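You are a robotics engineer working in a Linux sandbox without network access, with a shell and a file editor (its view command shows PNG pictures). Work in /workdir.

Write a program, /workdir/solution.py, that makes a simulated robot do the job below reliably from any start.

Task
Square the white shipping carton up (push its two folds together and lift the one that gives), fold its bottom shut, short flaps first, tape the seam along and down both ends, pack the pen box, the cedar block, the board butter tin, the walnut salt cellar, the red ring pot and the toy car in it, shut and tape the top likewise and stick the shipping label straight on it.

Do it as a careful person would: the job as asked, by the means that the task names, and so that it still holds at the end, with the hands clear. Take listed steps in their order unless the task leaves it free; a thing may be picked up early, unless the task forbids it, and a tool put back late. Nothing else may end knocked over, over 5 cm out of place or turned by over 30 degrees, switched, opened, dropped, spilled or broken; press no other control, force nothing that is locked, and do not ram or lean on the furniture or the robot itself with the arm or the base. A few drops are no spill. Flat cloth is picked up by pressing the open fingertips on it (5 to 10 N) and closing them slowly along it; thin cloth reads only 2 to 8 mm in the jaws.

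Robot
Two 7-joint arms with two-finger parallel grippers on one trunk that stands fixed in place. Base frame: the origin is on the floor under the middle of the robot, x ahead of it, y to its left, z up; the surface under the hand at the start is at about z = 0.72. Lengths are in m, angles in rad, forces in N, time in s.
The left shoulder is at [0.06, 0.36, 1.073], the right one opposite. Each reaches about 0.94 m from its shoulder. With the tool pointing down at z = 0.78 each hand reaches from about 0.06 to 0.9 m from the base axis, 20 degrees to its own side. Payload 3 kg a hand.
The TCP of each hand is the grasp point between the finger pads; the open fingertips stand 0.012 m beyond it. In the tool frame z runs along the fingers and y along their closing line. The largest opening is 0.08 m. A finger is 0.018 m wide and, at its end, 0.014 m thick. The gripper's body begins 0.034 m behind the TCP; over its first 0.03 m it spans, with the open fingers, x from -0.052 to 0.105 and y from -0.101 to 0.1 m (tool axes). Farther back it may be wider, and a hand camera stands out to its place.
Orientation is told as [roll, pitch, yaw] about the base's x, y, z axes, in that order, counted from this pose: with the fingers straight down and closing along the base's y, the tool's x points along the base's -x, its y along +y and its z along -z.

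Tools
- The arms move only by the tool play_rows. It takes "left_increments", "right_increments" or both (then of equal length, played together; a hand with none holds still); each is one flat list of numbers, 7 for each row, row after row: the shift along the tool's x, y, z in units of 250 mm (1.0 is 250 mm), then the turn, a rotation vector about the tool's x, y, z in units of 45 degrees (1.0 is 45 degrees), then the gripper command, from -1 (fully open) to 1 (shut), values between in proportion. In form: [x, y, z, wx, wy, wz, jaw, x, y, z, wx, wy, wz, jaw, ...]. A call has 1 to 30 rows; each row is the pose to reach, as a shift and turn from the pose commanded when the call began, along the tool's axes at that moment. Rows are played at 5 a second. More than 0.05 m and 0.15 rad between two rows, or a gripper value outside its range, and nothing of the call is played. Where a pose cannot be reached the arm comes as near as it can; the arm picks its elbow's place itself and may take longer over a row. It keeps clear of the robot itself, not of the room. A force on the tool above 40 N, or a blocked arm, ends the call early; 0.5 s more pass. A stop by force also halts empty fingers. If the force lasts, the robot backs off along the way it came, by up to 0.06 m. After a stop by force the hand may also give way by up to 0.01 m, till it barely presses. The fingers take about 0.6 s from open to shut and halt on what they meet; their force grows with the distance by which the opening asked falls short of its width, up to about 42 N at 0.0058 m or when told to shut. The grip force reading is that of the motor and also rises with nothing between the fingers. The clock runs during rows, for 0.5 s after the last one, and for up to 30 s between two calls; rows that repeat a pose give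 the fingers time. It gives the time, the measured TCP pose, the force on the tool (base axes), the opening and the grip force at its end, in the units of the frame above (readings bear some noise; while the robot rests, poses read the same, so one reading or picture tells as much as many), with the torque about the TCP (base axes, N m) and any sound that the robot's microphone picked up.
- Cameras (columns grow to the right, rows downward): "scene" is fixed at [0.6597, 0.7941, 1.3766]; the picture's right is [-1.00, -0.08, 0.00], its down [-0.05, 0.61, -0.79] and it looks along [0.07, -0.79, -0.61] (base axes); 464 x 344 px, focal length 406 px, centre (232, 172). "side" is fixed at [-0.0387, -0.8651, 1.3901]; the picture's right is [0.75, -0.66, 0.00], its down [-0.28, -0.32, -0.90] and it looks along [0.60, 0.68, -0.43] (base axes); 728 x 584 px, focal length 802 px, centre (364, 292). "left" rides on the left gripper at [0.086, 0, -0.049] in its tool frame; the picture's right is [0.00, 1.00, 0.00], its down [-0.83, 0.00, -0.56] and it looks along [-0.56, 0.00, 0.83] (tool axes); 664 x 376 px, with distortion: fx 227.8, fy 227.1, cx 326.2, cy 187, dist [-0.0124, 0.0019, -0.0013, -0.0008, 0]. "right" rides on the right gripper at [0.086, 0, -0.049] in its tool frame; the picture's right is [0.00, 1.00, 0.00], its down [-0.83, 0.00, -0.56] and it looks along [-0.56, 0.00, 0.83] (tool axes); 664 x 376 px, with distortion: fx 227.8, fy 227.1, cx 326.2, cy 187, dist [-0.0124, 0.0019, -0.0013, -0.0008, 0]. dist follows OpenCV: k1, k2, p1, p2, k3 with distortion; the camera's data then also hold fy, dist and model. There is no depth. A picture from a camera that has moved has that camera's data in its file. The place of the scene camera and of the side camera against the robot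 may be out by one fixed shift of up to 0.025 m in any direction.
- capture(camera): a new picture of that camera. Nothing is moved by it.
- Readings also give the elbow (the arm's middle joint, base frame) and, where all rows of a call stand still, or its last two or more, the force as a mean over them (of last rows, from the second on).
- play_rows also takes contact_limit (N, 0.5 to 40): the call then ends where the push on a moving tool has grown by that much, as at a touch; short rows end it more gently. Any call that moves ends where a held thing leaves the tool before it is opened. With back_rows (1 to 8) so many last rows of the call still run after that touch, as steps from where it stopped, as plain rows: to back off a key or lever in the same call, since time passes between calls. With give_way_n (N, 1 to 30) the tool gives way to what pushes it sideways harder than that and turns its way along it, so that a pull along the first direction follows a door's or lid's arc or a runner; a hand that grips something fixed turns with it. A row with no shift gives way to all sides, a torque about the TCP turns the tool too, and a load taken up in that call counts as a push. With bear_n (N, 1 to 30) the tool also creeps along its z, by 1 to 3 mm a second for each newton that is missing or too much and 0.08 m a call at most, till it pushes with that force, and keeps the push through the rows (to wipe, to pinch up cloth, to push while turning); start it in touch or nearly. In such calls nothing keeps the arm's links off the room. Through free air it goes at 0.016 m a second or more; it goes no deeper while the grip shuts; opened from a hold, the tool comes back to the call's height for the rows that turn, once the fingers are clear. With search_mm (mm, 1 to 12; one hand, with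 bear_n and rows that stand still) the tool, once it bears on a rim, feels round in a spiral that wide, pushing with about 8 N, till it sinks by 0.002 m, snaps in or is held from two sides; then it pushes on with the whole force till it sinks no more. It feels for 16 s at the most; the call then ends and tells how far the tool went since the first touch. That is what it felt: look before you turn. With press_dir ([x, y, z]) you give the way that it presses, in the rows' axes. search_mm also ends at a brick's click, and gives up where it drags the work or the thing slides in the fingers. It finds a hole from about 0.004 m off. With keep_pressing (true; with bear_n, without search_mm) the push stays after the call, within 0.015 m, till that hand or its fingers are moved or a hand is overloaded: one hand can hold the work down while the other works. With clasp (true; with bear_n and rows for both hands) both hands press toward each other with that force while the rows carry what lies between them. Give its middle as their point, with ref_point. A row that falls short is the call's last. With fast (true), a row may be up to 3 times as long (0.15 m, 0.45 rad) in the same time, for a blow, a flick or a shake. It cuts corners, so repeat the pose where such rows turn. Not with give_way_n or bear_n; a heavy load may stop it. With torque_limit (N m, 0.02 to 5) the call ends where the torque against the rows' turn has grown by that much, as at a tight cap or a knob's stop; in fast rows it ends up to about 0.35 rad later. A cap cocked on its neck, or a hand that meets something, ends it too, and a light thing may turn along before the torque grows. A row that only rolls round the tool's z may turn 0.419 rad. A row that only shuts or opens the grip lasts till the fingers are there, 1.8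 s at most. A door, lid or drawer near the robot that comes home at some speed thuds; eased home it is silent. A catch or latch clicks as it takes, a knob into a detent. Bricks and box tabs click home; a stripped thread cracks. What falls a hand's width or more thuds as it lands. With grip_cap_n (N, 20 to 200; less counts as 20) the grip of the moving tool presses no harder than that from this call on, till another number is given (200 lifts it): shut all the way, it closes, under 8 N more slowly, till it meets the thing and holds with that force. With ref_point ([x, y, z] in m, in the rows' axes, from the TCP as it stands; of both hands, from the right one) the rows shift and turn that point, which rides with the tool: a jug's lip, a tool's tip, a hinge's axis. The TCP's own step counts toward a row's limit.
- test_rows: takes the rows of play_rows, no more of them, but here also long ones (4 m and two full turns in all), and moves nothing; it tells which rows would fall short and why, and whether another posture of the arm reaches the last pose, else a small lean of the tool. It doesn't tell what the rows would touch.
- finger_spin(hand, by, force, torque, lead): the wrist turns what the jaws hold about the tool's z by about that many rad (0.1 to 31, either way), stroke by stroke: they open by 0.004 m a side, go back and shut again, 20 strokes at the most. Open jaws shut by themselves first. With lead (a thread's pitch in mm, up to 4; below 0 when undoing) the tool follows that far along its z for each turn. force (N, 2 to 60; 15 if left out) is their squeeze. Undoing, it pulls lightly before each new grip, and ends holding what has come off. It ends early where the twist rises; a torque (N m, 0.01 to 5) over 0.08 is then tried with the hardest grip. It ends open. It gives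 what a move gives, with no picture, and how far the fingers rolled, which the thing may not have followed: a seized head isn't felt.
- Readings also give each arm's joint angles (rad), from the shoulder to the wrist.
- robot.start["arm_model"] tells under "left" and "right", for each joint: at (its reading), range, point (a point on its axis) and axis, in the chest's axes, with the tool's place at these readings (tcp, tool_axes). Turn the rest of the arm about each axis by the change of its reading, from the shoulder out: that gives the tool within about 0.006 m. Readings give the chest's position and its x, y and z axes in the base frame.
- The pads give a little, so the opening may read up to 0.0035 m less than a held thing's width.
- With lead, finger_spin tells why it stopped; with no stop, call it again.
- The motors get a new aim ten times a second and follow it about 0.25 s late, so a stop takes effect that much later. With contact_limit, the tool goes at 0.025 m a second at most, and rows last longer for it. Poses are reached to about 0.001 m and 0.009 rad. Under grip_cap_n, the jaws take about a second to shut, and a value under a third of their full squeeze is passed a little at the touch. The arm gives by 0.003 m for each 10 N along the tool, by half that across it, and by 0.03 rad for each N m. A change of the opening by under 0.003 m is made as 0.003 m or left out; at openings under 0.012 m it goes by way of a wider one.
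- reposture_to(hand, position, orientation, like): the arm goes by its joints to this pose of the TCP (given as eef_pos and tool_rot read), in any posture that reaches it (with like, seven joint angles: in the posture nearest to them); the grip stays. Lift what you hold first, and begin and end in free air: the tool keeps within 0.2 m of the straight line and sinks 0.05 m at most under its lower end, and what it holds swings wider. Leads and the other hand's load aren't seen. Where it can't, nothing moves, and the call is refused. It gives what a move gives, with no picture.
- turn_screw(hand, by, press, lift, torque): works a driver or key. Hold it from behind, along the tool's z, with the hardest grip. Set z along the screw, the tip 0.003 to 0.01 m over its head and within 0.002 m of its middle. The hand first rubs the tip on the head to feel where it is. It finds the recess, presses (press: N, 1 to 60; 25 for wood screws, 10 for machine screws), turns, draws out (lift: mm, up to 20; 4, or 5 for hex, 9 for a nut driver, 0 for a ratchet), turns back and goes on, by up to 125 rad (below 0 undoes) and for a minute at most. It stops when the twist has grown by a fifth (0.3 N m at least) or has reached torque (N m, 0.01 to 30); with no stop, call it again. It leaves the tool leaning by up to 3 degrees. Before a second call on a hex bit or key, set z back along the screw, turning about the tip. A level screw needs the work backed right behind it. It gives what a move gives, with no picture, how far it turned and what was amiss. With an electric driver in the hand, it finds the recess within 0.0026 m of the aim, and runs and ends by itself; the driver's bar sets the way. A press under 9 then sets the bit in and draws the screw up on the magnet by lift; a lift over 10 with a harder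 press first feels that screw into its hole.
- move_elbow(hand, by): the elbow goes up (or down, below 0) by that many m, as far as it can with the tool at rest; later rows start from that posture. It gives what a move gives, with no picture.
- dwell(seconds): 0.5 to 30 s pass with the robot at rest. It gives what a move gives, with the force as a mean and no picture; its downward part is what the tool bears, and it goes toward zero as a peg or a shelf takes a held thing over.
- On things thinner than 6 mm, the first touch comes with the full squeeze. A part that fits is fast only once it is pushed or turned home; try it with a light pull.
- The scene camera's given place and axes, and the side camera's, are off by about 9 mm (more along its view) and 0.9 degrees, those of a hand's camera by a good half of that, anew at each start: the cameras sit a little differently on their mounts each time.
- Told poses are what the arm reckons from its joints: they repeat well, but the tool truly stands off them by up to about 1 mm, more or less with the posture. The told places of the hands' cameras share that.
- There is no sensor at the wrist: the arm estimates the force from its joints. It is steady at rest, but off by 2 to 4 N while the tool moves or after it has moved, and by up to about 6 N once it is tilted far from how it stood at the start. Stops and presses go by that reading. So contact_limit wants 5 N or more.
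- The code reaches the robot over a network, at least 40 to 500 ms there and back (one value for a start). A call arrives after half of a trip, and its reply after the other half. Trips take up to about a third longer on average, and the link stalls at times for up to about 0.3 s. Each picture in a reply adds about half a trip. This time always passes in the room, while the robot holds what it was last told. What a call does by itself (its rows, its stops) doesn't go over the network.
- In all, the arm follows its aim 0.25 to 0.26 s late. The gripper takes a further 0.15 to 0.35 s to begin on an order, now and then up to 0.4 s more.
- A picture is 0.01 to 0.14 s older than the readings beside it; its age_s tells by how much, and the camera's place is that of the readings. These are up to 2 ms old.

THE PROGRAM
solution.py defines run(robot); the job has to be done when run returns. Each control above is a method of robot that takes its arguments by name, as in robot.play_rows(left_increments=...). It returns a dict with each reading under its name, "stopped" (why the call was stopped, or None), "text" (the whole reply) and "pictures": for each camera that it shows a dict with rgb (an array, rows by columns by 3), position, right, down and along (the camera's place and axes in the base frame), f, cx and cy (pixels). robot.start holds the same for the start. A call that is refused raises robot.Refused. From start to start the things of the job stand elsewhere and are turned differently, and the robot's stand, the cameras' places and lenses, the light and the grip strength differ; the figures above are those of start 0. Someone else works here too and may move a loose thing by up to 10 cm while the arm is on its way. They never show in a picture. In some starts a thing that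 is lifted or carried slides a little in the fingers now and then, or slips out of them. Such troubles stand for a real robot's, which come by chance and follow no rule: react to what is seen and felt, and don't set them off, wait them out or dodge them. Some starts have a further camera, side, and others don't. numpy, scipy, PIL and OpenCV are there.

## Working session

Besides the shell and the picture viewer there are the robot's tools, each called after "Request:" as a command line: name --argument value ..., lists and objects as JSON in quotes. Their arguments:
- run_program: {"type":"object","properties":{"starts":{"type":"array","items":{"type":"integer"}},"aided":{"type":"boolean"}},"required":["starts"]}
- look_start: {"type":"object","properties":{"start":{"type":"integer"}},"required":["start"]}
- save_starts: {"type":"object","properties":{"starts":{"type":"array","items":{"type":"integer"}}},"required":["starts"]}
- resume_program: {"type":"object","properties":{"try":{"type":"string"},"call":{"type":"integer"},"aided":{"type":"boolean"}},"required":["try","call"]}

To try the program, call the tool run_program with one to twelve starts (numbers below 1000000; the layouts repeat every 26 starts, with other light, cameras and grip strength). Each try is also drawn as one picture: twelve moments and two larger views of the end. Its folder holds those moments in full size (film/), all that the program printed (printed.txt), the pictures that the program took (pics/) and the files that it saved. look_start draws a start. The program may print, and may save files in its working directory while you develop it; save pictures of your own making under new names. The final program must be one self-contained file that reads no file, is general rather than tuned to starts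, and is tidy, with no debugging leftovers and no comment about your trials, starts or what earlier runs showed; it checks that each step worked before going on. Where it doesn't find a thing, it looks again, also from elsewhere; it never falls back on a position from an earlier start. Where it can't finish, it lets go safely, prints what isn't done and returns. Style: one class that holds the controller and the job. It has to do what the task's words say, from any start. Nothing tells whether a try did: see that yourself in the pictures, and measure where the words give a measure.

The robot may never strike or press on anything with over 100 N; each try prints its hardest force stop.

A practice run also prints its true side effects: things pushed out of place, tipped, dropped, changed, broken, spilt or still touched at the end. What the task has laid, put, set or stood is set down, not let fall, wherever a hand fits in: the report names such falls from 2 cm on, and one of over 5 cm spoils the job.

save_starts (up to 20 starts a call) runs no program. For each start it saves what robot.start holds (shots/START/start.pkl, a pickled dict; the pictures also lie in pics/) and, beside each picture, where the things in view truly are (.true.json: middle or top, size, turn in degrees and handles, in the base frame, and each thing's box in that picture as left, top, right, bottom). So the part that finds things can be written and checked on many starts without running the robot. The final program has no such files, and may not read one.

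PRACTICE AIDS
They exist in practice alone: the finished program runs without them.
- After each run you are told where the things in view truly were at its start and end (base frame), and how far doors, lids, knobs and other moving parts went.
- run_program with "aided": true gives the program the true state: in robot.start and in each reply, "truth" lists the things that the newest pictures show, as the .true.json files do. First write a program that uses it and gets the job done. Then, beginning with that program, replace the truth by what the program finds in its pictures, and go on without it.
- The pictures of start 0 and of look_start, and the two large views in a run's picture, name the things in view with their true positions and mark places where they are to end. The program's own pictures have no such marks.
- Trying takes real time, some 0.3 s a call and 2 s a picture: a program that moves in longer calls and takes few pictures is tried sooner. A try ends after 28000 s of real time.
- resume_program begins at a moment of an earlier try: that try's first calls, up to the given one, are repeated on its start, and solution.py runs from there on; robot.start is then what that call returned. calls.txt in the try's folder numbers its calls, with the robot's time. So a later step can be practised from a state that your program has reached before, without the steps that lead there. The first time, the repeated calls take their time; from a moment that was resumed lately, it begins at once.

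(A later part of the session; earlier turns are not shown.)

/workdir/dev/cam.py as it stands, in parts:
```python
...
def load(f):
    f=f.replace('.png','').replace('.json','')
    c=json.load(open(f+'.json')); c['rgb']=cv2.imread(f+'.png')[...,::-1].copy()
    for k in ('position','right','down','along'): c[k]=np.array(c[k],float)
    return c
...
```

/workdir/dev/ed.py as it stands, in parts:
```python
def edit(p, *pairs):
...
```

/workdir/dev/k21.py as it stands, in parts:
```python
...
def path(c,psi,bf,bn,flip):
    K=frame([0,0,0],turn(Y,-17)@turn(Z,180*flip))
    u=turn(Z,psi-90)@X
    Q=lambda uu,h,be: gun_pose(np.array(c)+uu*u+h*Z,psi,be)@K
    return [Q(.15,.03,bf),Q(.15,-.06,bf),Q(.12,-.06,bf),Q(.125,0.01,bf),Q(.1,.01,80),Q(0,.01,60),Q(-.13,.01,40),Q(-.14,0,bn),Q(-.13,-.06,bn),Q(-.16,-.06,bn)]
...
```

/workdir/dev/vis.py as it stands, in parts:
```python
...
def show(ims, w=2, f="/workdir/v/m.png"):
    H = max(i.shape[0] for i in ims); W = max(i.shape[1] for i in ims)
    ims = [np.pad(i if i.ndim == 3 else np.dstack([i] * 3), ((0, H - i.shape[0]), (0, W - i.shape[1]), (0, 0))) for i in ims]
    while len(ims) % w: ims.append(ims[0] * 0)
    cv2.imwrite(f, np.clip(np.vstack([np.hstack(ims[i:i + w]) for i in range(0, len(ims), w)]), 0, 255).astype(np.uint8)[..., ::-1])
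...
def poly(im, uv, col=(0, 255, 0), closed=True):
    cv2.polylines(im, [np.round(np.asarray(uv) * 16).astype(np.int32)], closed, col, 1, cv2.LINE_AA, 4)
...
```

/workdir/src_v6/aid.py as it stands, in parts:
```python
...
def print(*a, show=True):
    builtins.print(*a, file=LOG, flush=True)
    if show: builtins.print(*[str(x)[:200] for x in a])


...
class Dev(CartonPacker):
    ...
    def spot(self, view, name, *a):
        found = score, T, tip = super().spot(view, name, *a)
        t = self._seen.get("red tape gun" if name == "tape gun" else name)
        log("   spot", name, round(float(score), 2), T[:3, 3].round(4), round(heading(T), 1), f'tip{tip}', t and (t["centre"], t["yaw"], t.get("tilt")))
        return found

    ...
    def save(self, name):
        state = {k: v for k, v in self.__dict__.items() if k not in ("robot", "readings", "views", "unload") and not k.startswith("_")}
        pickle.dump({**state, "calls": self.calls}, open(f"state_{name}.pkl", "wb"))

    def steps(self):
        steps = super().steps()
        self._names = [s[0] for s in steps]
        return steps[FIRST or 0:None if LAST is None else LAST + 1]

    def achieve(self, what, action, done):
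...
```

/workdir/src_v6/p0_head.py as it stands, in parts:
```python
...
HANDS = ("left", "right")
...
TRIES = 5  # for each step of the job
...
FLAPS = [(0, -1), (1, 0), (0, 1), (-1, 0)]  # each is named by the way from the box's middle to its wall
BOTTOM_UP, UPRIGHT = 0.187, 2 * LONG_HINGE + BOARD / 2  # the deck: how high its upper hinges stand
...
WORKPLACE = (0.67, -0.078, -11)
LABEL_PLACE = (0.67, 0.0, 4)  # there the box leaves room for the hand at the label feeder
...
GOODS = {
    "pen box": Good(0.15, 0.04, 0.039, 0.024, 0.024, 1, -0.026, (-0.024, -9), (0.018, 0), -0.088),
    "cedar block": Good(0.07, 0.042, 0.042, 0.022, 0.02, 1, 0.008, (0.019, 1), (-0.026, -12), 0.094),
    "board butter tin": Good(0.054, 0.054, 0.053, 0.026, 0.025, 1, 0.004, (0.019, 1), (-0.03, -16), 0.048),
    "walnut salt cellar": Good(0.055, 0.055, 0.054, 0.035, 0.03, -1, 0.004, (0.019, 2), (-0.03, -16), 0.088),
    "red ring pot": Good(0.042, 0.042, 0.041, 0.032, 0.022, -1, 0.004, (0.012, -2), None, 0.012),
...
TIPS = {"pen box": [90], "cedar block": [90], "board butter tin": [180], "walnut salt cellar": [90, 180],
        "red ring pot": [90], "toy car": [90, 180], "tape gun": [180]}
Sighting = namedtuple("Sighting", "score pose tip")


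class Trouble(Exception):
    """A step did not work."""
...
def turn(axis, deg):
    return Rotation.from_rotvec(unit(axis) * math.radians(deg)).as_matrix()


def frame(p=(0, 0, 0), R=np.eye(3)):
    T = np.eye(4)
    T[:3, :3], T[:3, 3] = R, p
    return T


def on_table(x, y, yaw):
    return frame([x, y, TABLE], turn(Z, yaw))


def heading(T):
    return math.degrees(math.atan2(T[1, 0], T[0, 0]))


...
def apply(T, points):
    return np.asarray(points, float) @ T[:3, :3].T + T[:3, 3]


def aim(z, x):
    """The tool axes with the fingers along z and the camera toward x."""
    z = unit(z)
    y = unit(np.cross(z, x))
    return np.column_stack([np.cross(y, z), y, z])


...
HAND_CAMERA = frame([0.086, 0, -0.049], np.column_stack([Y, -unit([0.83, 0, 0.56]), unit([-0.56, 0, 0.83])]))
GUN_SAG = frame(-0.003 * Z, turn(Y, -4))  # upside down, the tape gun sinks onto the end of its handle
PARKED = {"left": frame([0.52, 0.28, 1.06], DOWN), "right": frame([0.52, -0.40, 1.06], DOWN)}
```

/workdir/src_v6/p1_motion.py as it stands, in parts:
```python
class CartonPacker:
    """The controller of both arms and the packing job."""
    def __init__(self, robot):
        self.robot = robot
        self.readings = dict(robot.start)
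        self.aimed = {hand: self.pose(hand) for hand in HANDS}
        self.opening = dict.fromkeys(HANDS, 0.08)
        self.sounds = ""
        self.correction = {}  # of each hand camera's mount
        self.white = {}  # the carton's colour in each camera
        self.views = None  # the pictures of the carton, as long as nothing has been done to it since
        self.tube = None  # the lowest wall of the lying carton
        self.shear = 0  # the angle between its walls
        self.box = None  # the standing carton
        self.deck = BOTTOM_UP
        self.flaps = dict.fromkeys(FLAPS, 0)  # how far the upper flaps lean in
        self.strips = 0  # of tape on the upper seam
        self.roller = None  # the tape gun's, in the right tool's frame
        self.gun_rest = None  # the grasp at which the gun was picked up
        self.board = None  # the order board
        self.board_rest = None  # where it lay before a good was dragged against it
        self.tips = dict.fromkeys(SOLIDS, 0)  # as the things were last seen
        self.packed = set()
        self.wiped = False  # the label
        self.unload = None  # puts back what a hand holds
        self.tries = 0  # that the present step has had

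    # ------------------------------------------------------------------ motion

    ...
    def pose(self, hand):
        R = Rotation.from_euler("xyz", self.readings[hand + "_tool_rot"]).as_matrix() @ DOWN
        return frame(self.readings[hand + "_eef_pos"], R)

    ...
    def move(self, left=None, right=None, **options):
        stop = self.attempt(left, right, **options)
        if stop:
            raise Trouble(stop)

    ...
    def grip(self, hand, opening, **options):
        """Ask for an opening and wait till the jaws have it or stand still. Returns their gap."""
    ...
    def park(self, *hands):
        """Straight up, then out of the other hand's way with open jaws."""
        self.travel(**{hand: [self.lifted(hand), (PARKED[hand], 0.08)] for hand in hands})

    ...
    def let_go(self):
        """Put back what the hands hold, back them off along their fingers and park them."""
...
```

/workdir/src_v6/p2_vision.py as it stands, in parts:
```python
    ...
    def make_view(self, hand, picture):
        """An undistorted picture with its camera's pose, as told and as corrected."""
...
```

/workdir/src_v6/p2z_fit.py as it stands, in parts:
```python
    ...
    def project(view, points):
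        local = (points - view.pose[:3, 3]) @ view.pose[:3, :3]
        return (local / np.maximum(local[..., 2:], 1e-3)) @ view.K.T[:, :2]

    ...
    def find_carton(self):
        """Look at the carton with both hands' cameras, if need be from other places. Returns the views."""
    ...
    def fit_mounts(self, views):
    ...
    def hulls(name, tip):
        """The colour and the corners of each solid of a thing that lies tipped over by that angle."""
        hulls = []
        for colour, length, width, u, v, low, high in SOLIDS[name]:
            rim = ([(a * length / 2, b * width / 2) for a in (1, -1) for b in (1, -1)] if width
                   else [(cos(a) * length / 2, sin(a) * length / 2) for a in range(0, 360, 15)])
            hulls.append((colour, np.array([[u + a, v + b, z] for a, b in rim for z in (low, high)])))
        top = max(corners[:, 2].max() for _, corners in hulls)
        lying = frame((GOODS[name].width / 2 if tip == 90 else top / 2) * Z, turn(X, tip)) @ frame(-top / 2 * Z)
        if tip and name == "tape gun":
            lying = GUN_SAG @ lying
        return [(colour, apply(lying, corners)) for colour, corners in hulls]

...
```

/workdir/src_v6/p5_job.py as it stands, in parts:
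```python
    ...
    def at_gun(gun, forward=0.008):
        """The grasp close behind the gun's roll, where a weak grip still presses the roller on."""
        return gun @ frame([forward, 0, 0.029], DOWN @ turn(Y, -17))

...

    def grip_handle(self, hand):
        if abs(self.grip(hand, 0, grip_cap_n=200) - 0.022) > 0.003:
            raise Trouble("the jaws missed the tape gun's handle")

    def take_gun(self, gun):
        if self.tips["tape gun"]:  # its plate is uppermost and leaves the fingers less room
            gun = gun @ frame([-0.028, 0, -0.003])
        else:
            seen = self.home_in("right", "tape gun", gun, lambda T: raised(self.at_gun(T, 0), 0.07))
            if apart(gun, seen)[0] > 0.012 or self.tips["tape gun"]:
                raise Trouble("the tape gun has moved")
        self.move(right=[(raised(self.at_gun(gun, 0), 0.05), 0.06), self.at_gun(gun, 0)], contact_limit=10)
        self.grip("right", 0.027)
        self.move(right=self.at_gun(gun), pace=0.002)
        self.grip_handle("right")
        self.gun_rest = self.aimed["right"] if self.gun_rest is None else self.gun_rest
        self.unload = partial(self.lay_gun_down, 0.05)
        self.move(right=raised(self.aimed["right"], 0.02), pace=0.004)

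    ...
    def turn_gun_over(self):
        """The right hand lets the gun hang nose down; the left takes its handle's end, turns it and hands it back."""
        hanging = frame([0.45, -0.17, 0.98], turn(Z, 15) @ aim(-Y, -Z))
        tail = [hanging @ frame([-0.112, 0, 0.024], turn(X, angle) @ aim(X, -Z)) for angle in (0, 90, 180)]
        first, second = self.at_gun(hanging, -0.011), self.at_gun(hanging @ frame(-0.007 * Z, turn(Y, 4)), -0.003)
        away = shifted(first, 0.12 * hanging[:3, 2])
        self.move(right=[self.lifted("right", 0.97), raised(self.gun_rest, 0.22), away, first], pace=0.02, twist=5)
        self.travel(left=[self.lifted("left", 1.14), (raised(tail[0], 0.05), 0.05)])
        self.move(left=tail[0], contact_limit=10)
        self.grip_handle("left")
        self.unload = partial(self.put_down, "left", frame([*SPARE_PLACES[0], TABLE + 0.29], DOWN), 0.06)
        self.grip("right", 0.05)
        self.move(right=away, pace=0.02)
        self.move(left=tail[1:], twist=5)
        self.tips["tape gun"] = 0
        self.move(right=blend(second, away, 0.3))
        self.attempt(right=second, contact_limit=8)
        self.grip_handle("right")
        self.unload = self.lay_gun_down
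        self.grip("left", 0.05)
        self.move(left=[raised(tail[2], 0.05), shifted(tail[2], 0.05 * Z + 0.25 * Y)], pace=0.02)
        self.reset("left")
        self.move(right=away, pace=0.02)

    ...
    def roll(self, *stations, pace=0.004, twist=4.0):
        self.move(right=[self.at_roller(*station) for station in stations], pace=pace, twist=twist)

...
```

View /workdir/runs/083_start1017/film.png

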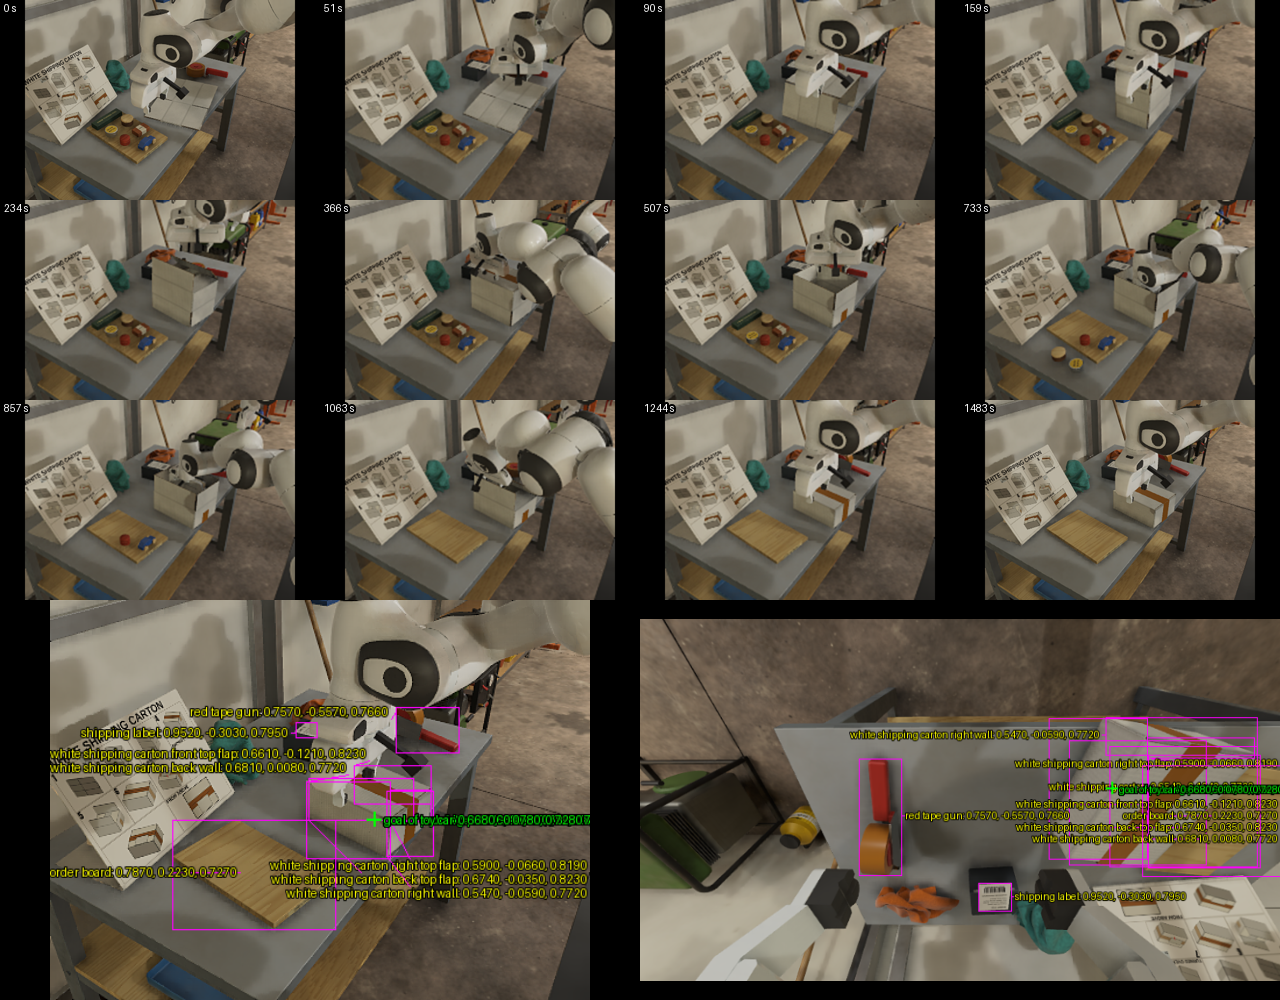

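```bash
cd /workdir && cat mont.py | head -30; ls runs/083_start1017/pics/*.png | xargs -n1 basename | tail -64 | head -24 | tr '\n' ' '; cat src/aid.py
```

```text
#!/usr/bin/env python3
"""mont.py [-s scale] [-w cols] [-c x0,y0,x1,y1] files... -> v/m.png"""
import sys,argparse,glob,os
from PIL import Image, ImageDraw
ap=argparse.ArgumentParser(); ap.add_argument('-s',type=float,default=1); ap.add_argument('-w',type=int,default=3); ap.add_argument('-c',default=None); ap.add_argument('-o',default='/workdir/v/m.png'); ap.add_argument('-g',type=float,default=1.0); ap.add_argument('f',nargs='+')
a=ap.parse_args()
ims=[]
for f in a.f:
    im=Image.open(f).convert('RGB')
    if a.c: im=im.crop(tuple(int(v) for v in a.c.split(',')))
    if a.g!=1: im=im.point(lambda v:int(255*(v/255)**a.g))
    im=im.resize((int(im.width*a.s),int(im.height*a.s)),Image.LANCZOS)
    ImageDraw.Draw(im).text((4,4),f.replace('/workdir/','').replace('runs/','').replace('pics/',''),fill=(255,255,0))
    ims.append(im)
w=max(i.width for i in ims); h=max(i.height for i in ims)
W=min(a.w,len(ims)); H=(len(ims)+W-1)//W
M=Image.new('RGB',(w*W,h*H))
for k,im in enumerate(ims): M.paste(im,(w*(k%W),h*(k//W)))
M.save(a.o); print(M.size)
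487_left.png 488_right.png 492_left.png 495_left.png 514_left.png 515_right.png 519_left.png 522_left.png 541_left.png 542_right.png 552_left.png 553_right.png 564_left.png 565_right.png 576_left.png 577_right.png 586_left.png 587_right.png 593_right.png 596_right.png 599_right.png 655_left.png 656_right.png 659_right.png 

import pickle, base64, time, builtins, traceback
LOG = open("log.txt", "w")


def print(*a, show=True):
    builtins.print(*a, file=LOG, flush=True)
    if show: builtins.print(*[str(x)[:200] for x in a])


def log(*a):
    print(*a, show=False)


class Dev(CartonPacker):
    calls = 0
    step = ""

    def call(self, control, **a):
        self.calls += 1
        r = super().call(control, **a)
        self._heard = " ".join(l[7:] for l in r["text"].splitlines() if l.startswith("heard"))
        if any(w in self._heard for w in ("thud", "crack", "bang")): print("HEARD", self.calls, self.step, self._heard)
        return r

    def where(self):
        return [f"{f.name}:{f.lineno}" for f in traceback.extract_stack() if f.name in CartonPacker.__dict__ and f.name not in ("attempt", "move", "travel", "play", "where", "run", "achieve", "grip", "roll", "move_clasped")]

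    def play(self, rows, **o):
        self._heard = ""
        stop = super().play(rows, **o)
        s = f"[{self.calls} {self.readings['time_s']:.0f}s] {(self.where() or ['?'])[-1]}"
        B = self.box if self.box is not None else on_table(0, 0, 0)
        for h in rows:
            P, e = self.pose(h), self.give(h) @ B[:3, :3] * 1000
            s += f" | {h[0]} {np.round(P[:3,3],3).tolist()} e{e.round(1).tolist()} F{np.round(self.force(h) @ B[:3, :3]).astype(int).tolist()} g{self.gap(h):.4f}"
            if h == "right" and self.unload == self.return_gun:
                r = (np.linalg.inv(self.on_deck([0, 0, 0])) @ self.aimed[h] @ self.roller)[:3, 3]
                s += f" G{self.readings['right_grip_force']:.0f} roller{r[::2].round(4).tolist()} give{(self.give(h, self.roller[:3, 3]) @ B[:3, :3] * 1000).round(1).tolist()}"
        log(s.replace(", ", ","), self._heard)
        if stop:
            log("   STOP", self.calls, stop[:150], {h: self.readings[h + "_joint angles"] for h in rows} if "short" in stop else "")
        if HOOK: exec(HOOK, {**globals(), "self": self, "where": self.where(), "rows": rows})
        return stop

    def things(self):
        return {t["name"].replace("white shipping carton", "C"): t for t in self.readings.get("truth", [])}

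    def true_box(self, T):
        t = T["C"]; yaw = heading(self.box) + wrap(t["yaw"] - heading(self.box), 180)
        c = np.array(t["centre"]); v = turn(Z, yaw) @ Y
        if "C back wall" in T: m = (c + T["C back wall"]["centre"]) / 2
        else: m = c + v * 0.087 * np.sign(v @ (self.box[:3, 3] - c))
        box = on_table(m[0], m[1], yaw); flaps = {k: 0.0 for k in FLAPS}
        for n, f in T.items():
            if "flap" in n and f["pivot"][2] > TABLE + self.deck - 0.02:
                p = apply(np.linalg.inv(box), f["pivot"])
                flaps[(int(np.sign(p[0])), 0) if abs(p[0]) > abs(p[1]) else (0, int(np.sign(p[1])))] = f["now"]
        return box, flaps

    def capture(self, hand):
        reply = self.call("capture", camera=hand)
        r = self.make_view(hand, reply["pictures"][hand])
        pickle.dump(dict(view=SimpleNamespace(**{**r.__dict__, "tones": None, "clear": None}), truth=reply.get("truth"), step=self.step, call=self.calls, where=self.where(),
                         state={k: getattr(self, k, None) for k in ("box", "deck", "flaps", "tube", "shear", "strips")},
                         tool={h: self.pose(h) for h in HANDS}), open(f"view_{self.calls:03d}_{hand}.pkl", "wb"))
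        self._seen = {**getattr(self, "_seen", {}), **self.things()}
        return r

    def look(self, *hands):
        self._seen = {}
        return super().look(*hands)

    def spot(self, view, name, *a):
        found = score, T, tip = super().spot(view, name, *a)
        t = self._seen.get("red tape gun" if name == "tape gun" else name)
        log("   spot", name, round(float(score), 2), T[:3, 3].round(4), round(heading(T), 1), f'tip{tip}', t and (t["centre"], t["yaw"], t.get("tilt")))
        return found

    def refine(self, views, outline, p, slack, reaches=(4, 3, 2, 2)):
        q, share = super().refine(views, outline, p, slack, reaches)
        if len(reaches) == 4 and self.tube is not None: log("   fit", q[:2].round(4), q[2:].round(1).tolist(), round(float(share), 2))
        return q, share

    def coverage(self, view, colour, points):
        c = super().coverage(view, colour, points)
        if colour == "tape": log("   tape", view.hand, c.round(1).tolist() if False else " ".join(f"{x:.1f}" for x in c))
        return c

    def see_box(self, views):
        super().see_box(views)
        if "C" in self._seen:
            box, flaps = self.true_box(self._seen)
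            goods = [f"{n.split()[-1]} {apply(np.linalg.inv(box), t['centre']).round(3).tolist()} y{t.get('yaw')} t{t.get('tilt')}" for n, t in self._seen.items() if n in self.packed]
            log("   true", box[:2, 3].round(4), round(heading(box)), [flaps[f] for f in FLAPS], "; ".join(goods).replace(", ", ","))

    def save(self, name):
        state = {k: v for k, v in self.__dict__.items() if k not in ("robot", "readings", "views", "unload") and not k.startswith("_")}
        pickle.dump({**state, "calls": self.calls}, open(f"state_{name}.pkl", "wb"))

    def steps(self):
        steps = super().steps()
        self._names = [s[0] for s in steps]
        return steps[FIRST or 0:None if LAST is None else LAST + 1]

    def achieve(self, what, action, done):
        k = self._names.index(what); self.step = what
        self.save(k)
        log(f"== {k} {what} call={self.calls} t={self.readings['time_s']:.0f} real={time.time()-T0:.0f}")
        ok = super().achieve(what, action, done)
        if self.tries > 1: print(f"-- {k} {what}: {self.tries} tries, call {self.calls}")
        self.save(k + 1)
        return ok


def run(robot):
    global T0
    T0 = time.time()
    job = Dev(robot)
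    if STATE:
        job.__dict__.update(pickle.loads(base64.b64decode(STATE)))
    exec(CODE, {**globals(), 'job': job, 'self': job})
    if not ONLY: job.run()
    print(f"== end call={job.calls} t={job.readings['time_s']:.0f} real={time.time()-T0:.0f}")
```

```bash
cd /workdir && python3 - <<'E'
from PIL import Image
import glob
fs=["runs/083_start1017/pics/%s_right.png"%n for n in (787,790,793,796,799,803)]
ims=[Image.open(f).convert("RGB") for f in fs]
W,H=ims[0].size
M=Image.new("RGB",(2*W,3*H))
for i,im in enumerate(ims): M.paste(im,((i%2)*W,(i//2)*H))
M.save("v/gun_edge.png")
E
```

```text
(no output)
```

View /workdir/v/gun_edge.png

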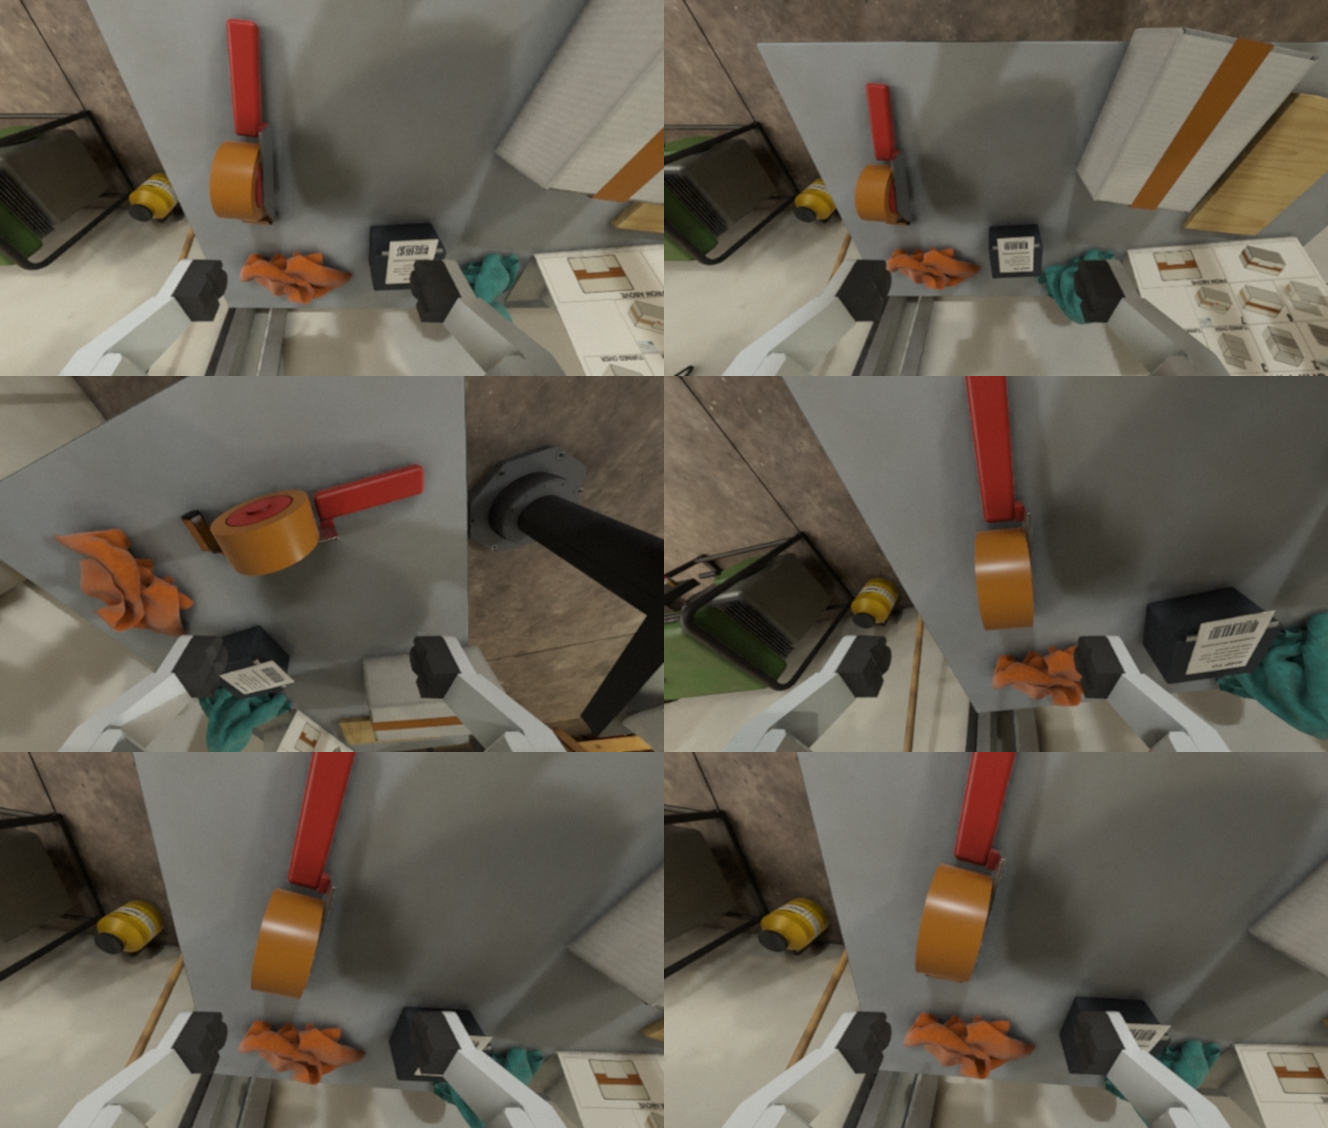

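```bash
cd /workdir && fs=""; for s in 1014 1015 1016 1018 1019 1020 1021 1022 1023 1027 1033; do fs="$fs $(ls runs/083_start$s/pics/*_left.png | tail -1)"; done; fs="$fs $(ls runs/083_start1033/pics/*_right.png | tail -1)"; python3 mont.py -s 1.25 -w 4 -c 200,80,470,310 $fs
```

```text
(1348, 861)
```

View /workdir/v/m.png

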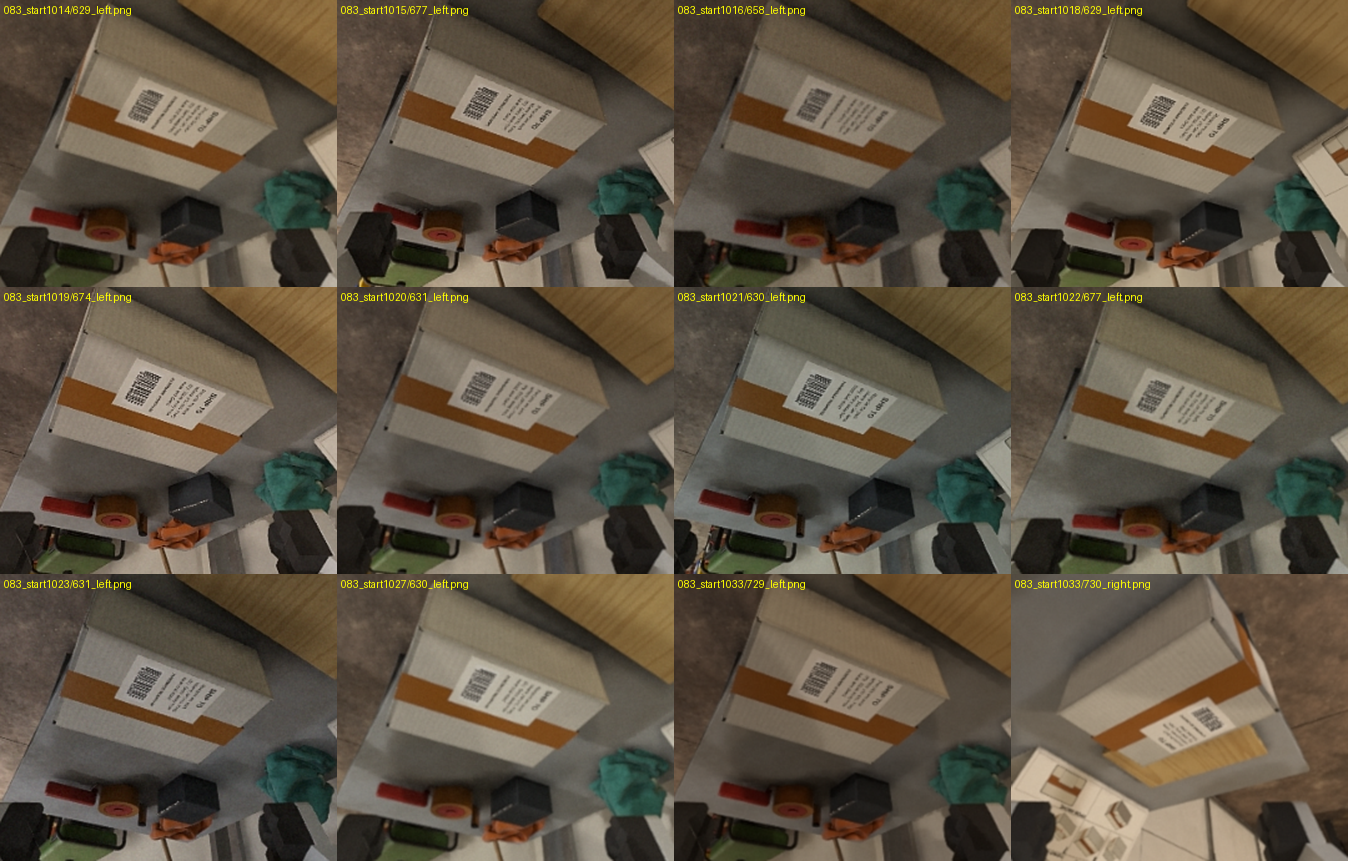

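```bash
cd /workdir && mkdir -p keep && cp solution.py keep/solution_083.py && cat dev/vis.py | head -50; cat dev/ed.py; cat runs/083_start1017/pics/787_right.json; ls runs/083_start1017/pics/*.png | xargs -n1 basename | head -14 | tr '\n' ' '; ls runs/083_start1017/pics/*.png | xargs -n1 basename | tail -46 | head -10 | tr '\n' ' '; grep -n "capture" runs/083_start1017/calls.txt | awk -F'[: ]' '$2>540 && $2<640 {printf "%s ", $2}'
```

```text
import sys, glob, pickle, numpy as np, cv2, math, time
src = "".join(open(f).read() for f in sorted(glob.glob("/workdir/src/p[0-8]*.py")))
M = {}; exec(compile(src, "job", "exec"), M); globals().update({k: v for k, v in M.items() if not k.startswith("__")})
np.set_printoptions(suppress=True, precision=4, linewidth=170)
def rundir(r): return glob.glob(f"/workdir/runs/{r}*")[0] if isinstance(r, str) else glob.glob(f"/workdir/runs/{r:03d}_*")[0]
def loadrun(r):
    d = rundir(r); out = [pickle.load(open(f, "rb")) for f in sorted(glob.glob(d + "/**/view_*.pkl", recursive=True))]
    st = max(glob.glob(d + "/**/state_*.pkl", recursive=True), key=lambda f: pickle.load(open(f, "rb"))["calls"])
    job = CartonPacker.__new__(CartonPacker); job.__dict__.update(pickle.load(open(st, "rb")))
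    for o in out:
        o["view"].pose = o["view"].told @ job.correction[o["view"].hand]
        r_, g_, b_ = np.log(o["view"].rgb.astype(np.float32) + 12).transpose(2, 0, 1); o["view"].tones = np.dstack([(r_ + g_ + b_) / 3, r_ - g_, g_ - b_])
        o["view"].slopes = {}; o["view"].clear = job.clear_part(o["view"].K, o["view"].rgb.shape[:2])
        o["T"] = {t["name"].replace("white shipping carton", "C"): t for t in o["truth"] or []}
    return job, out
def pj(v, P):
    Q = (np.asarray(P, float) - v.pose[:3, 3]) @ v.pose[:3, :3]
    return (Q / Q[..., 2:]) @ v.K.T[:, :2]
def show(ims, w=2, f="/workdir/v/m.png"):
    H = max(i.shape[0] for i in ims); W = max(i.shape[1] for i in ims)
    ims = [np.pad(i if i.ndim == 3 else np.dstack([i] * 3), ((0, H - i.shape[0]), (0, W - i.shape[1]), (0, 0))) for i in ims]
    while len(ims) % w: ims.append(ims[0] * 0)
    cv2.imwrite(f, np.clip(np.vstack([np.hstack(ims[i:i + w]) for i in range(0, len(ims), w)]), 0, 255).astype(np.uint8)[..., ::-1])
def ortho(v, z, x0, x1, y0, y1, res):
    xs, ys = np.meshgrid(np.arange(x1, x0, -res), np.arange(y1, y0, -res), indexing="ij")
    uv = pj(v, np.dstack([xs, ys, xs * 0 + z])).astype(np.float32)
    return cv2.remap(v.rgb, uv[..., 0], uv[..., 1], cv2.INTER_CUBIC), (lambda P: np.stack([(y1 - np.asarray(P)[..., 1]) / res, (x1 - np.asarray(P)[..., 0]) / res], -1))
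def poly(im, uv, col=(0, 255, 0), closed=True):
    cv2.polylines(im, [np.round(np.asarray(uv) * 16).astype(np.int32)], closed, col, 1, cv2.LINE_AA, 4)
def outline(t, top=True):
    c = np.array(t["centre"]); a, b, h = t["size"]; R = turn(Z, t["yaw"])
    if abs(a - b) < 1e-4: P = np.array([[cos(k), sin(k), 0] for k in range(0, 360, 10)]) * a / 2
    else: P = np.array([[1, 1, 0], [1, -1, 0], [-1, -1, 0], [-1, 1, 0]]) * [a / 2, b / 2, 0]
    return c + P @ R.T + Z * h / 2 * (1 if top else -1)
def draw(job, v, outline, p, scale=1, snap=True):
    im = cv2.resize((v.rgb * (0.6 + 0.4 * v.clear[..., None]) * 1.3).clip(0, 255).astype(np.uint8), None, fx=scale, fy=scale, interpolation=cv2.INTER_CUBIC)
    e = job.snap(v, outline, p, 2); uv = job.project(v, outline(p, v.pose[:3, 3])[0][e[0]]); m = job.misses(v, outline, p, e)
    for q, w, d in zip(uv, e[3], m):
        cv2.circle(im, tuple(np.round(((q + .5) * scale - .5) * 16).astype(int).tolist()), 16, (0, 255, 0) if w > .4 and abs(d) < w else (255, 0, 0), -1, cv2.LINE_AA, 4)
    return im
def edit(p, *pairs):
    p="/workdir/src/"+p; s=open(p).read()
    for a,b in pairs:
        if isinstance(a,tuple):
            i=s.index(a[0]); j=s.index(a[1],i) if a[1] else len(s); s=s[:i]+b+s[j:]
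        else:
            assert s.count(a)==1,(p,a,s.count(a)); s=s.replace(a,b)
    open(p,"w").write(s)
{"position": [0.6136, -0.4494, 1.0486], "right": [-0.0023, 1.0, 0.0007], "down": [0.827, 0.0015, 0.5623], "along": [0.5623, 0.0018, -0.827], "f": 227.8, "cx": 326.2, "cy": 187.0, "fy": 227.1, "dist": [-0.0124, 0.0019, -0.0013, -0.0008, 0], "model": "radial", "age_s": 0.031}000_left.png 000_right.png 000_scene.png 000_side.png 004_left.png 005_right.png 009_left.png 010_right.png 014_left.png 015_right.png 018_left.png 019_right.png 024_left.png 025_right.png 593_right.png 596_right.png 599_right.png 655_left.png 656_right.png 659_right.png 664_right.png 668_right.png 671_right.png 674_right.png 543 597 598 601 606 609 612 615 618 621 631 632 636 639 xargs: basename: terminated by signal 13
```

```bash
cd /workdir && cat > dev/offline.py <<'E'
from vis import *
import json, os
from PIL import Image
def pic(f):
    p = json.load(open(f[:-4] + ".json")); p["rgb"] = np.array(Image.open(f).convert("RGB")); return p
def offline(d):
    class R: start = {h + k: v for h in HANDS for k, v in (("_tool_rot", [0, 0, 0]), ("_eef_pos", [0, 0, 0]))}
    job = CartonPacker(R); job.correction = {h: np.eye(4) for h in HANDS}
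    fs = [f for f in sorted(glob.glob(d + "/pics/*.png")) if not os.path.basename(f).startswith("000")]
    view = lambda f: job.make_view("left" if "left" in f else "right", pic(f))
    job.fit_mounts([view(f) for f in fs[:8]])
    return job, (lambda n: view(glob.glob(f"{d}/pics/{n:03d}_*.png")[0]))
E
cd dev && cat > edge.py <<'E'
from offline import *
job, V = offline("/workdir/runs/083_start1017")
g = on_table(.75, -.45, 0)
for n in (593, 596, 599):
    s = job.spot(V(n), "tape gun", g, .24 if n == 593 else .06); g = s.pose if n < 599 else g; print(n, s.score, s.pose[:3, 3], heading(s.pose))
job.gun_rest = job.at_gun(g)
job.box, job.deck, job.strips, job.flaps = on_table(*WORKPLACE), UPRIGHT, 1, dict.fromkeys(FLAPS, 90)
job.packed = set(GOODS); job.shear = 74; job.board = on_table(.787, .223, -98)
st = {k: v for k, v in job.__dict__.items() if k not in ("robot", "readings", "views", "unload", "aimed", "opening")}
st["calls"] = 604
pickle.dump(st, open("/workdir/runs/083_start1017/state_24.pkl", "wb"))
# triangulate by eye: orthographic views
ims = []
for n, z in ((793, .72), (796, .72), (790, .72)):
    ims.append(V(n).rgb)
show([cv2.resize(V(793).rgb[70:230, 160:450], None, fx=4, fy=4, interpolation=cv2.INTER_CUBIC)], 1)
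E
python3 edge.py; sed -n 596,607p ../runs/083_start1017/calls.txt
```

```text
593 0.94644904 [ 0.7207 -0.4852  0.72  ] 6.25
596 0.9359771 [ 0.72   -0.4845  0.72  ] 5.5
599 0.69888794 [ 0.7214 -0.4845  0.72  ] 5.5
596 1226.6 s play_rows
597 1226.8 s capture
598 1227.1 s capture
599 1230.8 s play_rows
600 1231.7 s play_rows
601 1231.9 s capture
602 1235.8 s play_rows
603 1237.0 s play_rows
604 1239.0 s play_rows
605 1240.0 s play_rows
606 1240.2 s capture
607 1242.9 s play_rows
```

View /workdir/v/m.png

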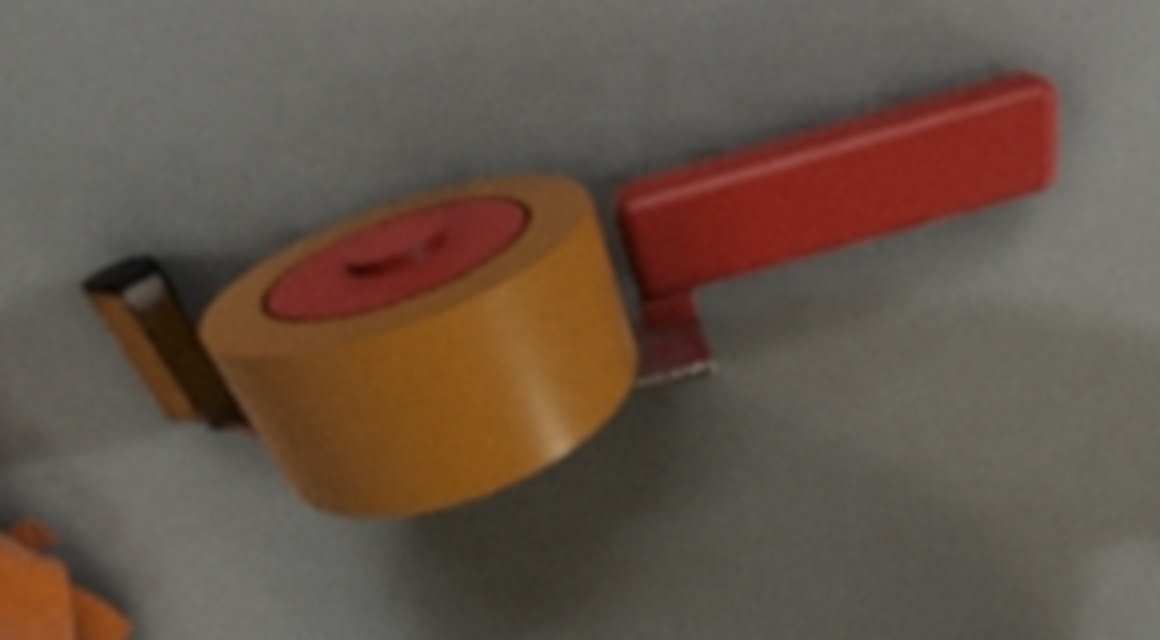

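```bash
cd /workdir/dev && cat > e1.py <<'E'
from ed import edit
edit("p0_head.py",
 ('"tape gun": [180]}', '"tape gun": [90, 180, 270]}'),
 ('''GUN_SAG = frame(-0.003 * Z, turn(Y, -4))  # upside down, the tape gun sinks onto the end of its handle
''', '''# Tipped over, the tape gun rests on the end of its handle and on its roller, its hub or its roll.
GUN_SAG = {90: frame([0.003, 0, -0.003], turn(Y, -6.5)), 180: frame(-0.003 * Z, turn(Y, -4)),
           270: frame([0.009, 0, 0.028], turn(Y, -20))}
'''),
 ('''Sighting = namedtuple("Sighting", "score pose tip")
''', '''Sighting = namedtuple("Sighting", "score pose tip")
# A step of the job: its words, its action, the test of whether it is done, and whether later steps need it.
Step = namedtuple("Step", "words action done needed", defaults=[True])
'''))
edit("p2z_fit.py",
 ('''        lying = frame((GOODS[name].width / 2 if tip == 90 else top / 2) * Z, turn(X, tip)) @ frame(-top / 2 * Z)
        if tip and name == "tape gun":
            lying = GUN_SAG @ lying
''', '''        middle = GOODS[name].width / 2 if tip == 90 and name in GOODS else top / 2
        lying = frame(middle * Z, turn(X, tip)) @ frame(-top / 2 * Z)
        if tip and name == "tape gun":
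            lying = GUN_SAG[tip] @ lying
'''))
edit("p5_job.py",
 ('''    def grip_handle(self, hand):
        if abs(self.grip(hand, 0, grip_cap_n=200) - 0.022) > 0.003:
''', '''    def handle_width(self):
        return 0.029 if self.tips["tape gun"] % 180 else 0.022

    def grip_handle(self, hand):
        if abs(self.grip(hand, 0, grip_cap_n=200) - self.handle_width()) > 0.003:
'''),
 ('''        if self.tips["tape gun"]:  # its plate is uppermost and leaves the fingers less room
            gun = gun @ frame([-0.028, 0, -0.003])
''', '''        if self.tips["tape gun"]:  # its plate then leaves the fingers less room
            gun = gun @ GUN_SAG[self.tips["tape gun"]] @ frame([-0.028, 0, 0.002], turn(Y, 4))
'''),
 ('''self.grip("right", 0.027)''', '''self.grip("right", self.handle_width() + 0.005)'''),
 ('''        tail = [hanging @ frame([-0.112, 0, 0.024], turn(X, angle) @ aim(X, -Z)) for angle in (0, 90, 180)]
        first, second = self.at_gun(hanging, -0.011), self.at_gun(hanging @ frame(-0.007 * Z, turn(Y, 4)), -0.003)
''', '''        tip = self.tips["tape gun"]
        tail = [hanging @ frame([-0.112, 0, 0.024], turn(X, angle) @ aim(X, -Z))
                for angle in {90: (180, 135, 90), 180: (0, 90, 180), 270: (0, 45, 90)}[tip]]
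        turned = hanging @ frame(-0.007 * Z, turn(Y, 4 * (tip == 180)))
        first, second = self.at_gun(hanging, -0.011), self.at_gun(turned, -0.003)
'''),
 ('''        self.grip("right", 0.05)
        self.move(right=away, pace=0.02)
        self.move(left=tail[1:], twist=5)''', '''        self.grip("right", 0.06)
        self.move(right=away, pace=0.02)
        self.move(left=tail[1:], twist=5)'''))
edit("p7_job.py",
 (('    def steps(self):', '    def achieve('), '''    def steps(self):
        """The job in its order."""
        def folding(words, action, flap, angle):
            return Step(words, action, lambda: self.flaps[flap] > angle)

        def placing(words, place):
            return Step(words, partial(self.place_box, place), partial(self.stands_at, place))

        def packing(name):
            return Step(f"pack the {name}", partial(self.pack, name), lambda: name in self.packed)

        def shutting(face):
            return [folding(f"fold the {face}'s first short flap", partial(self.fold_short_flap, 1), (1, 0), 57),
                    folding(f"fold the {face}'s other short flap", partial(self.fold_short_flap, -1), (-1, 0), 57),
                    placing(f"set the box right for taping the {face}", WORKPLACE),
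                    folding(f"fold the {face}'s first long flap", self.fold_right_flap, (0, -1), 30),
                    folding(f"fold the {face}'s other long flap", self.fold_left_flap, (0, 1), 30),
                    Step(f"tape the {face}", self.tape, self.is_taped),
                    Step(f"put the tape gun back after the {face}", self.restore_gun, lambda: self.gun_rest is None,
                         needed=False)]

        return [Step("push the carton's folds together", self.push_folds, lambda: self.shear > 7),
                Step("square the carton up", self.break_creases, lambda: self.shear > 60),
                Step("stand it on end", self.stand_up, lambda: self.box is not None),
                *shutting("bottom"),
                Step("turn the box over", self.turn_over, lambda: self.deck == UPRIGHT),
                *map(packing, GOODS),
                Step("put the order board back", self.restore_board, lambda: self.board_rest is None, needed=False),
                *shutting("top"),
                placing("set the box right for the label", LABEL_PLACE),
                Step("stick the label on", self.label, self.is_labelled),
                Step("wipe the label down", self.wipe_label, lambda: self.wiped)]

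'''),
 (('    def achieve(', None), '''    def achieve(self, step):
        """Look, act and look again until a step is seen to be done. Returns whether it is."""
        for self.tries in range(TRIES + 1):
            try:
                if self.troubled:
                    self.let_go()
                self.views, self.troubled = self.views or self.find_carton(), False
                if step.done():
                    return True
                if self.tries < TRIES:
                    self.views = None
                    step.action()
            except (Trouble, ValueError, cv2.error) as trouble:
                print(f"While trying to {step.words}: {trouble}")
                self.views, self.troubled = None, True
        return False

    def run(self):
        undone = []
        for step in self.steps():
            if any(earlier.needed for earlier in undone) or not self.achieve(step):
                undone.append(step)
        try:
            self.let_go() if undone else self.park(*HANDS)
        except Trouble as trouble:
            print(f"The hands could not be brought clear: {trouble}")
        print("Not done: " + "; ".join(step.words for step in undone) + "." if undone else "The job is done.")
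'''))
edit("p1_motion.py",
 ('''        self.tries = 0  # that the present step has had
''', '''        self.tries = 0  # that the present step has had
        self.troubled = False  # the hands were broken off in their work
'''))
edit("aid.py",
 ('''    def achieve(self, what, action, done):
''', '''    def achieve(self, step):
        what = step.words
'''), ("super().achieve(what, action, done)", "super().achieve(step)"))
E
python3 e1.py && tail -c 300 ../src/p7_job.py && cat ../src/p9_run.py && cat > edge2.py <<'E'
from offline import *
job, V = offline("/workdir/runs/083_start1017")
job.gun_rest = np.eye(4); ims = []
for n in (787, 790, 793, 796, 799, 803):
    v = V(n); t = time.time(); s = job.spot(v, "tape gun", on_table(.75, -.45, 0) if n < 796 else s.pose, .24 if n < 796 else .06)
    print(n, round(float(s.score), 2), s.pose[:3, 3], heading(s.pose), s.tip, round(time.time() - t, 1))
    im = v.rgb.copy()
    for c, P in job.hulls("tape gun", s.tip):
        poly(im, cv2.convexHull(job.project(v, apply(s.pose, P)).astype(np.float32))[:, 0])
    ims.append(im[:300, 130:480])
show(ims, 3)
E
python3 edge2.py
```

```text
ppend(step)
        try:
            self.let_go() if undone else self.park(*HANDS)
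        except Trouble as trouble:
            print(f"The hands could not be brought clear: {trouble}")
        print("Not done: " + "; ".join(step.words for step in undone) + "." if undone else "The job is done.")


def run(robot):
    CartonPacker(robot).run()
787 0.77 [ 0.7245 -0.5544  0.72  ] -8.999999999999995 90 2.2
790 0.74 [ 0.7252 -0.5543  0.72  ] -8.500000000000002 90 2.2
793 0.76 [ 0.7185 -0.5627  0.72  ] -8.999999999999995 270 2.2
796 0.77 [ 0.7238 -0.5507  0.72  ] -5.499999999999997 90 1.9
799 0.74 [ 0.7245 -0.5507  0.72  ] -5.499999999999997 90 2.0
803 0.67 [ 0.7178 -0.5538  0.72  ] -7.999999999999998 270 2.0
```

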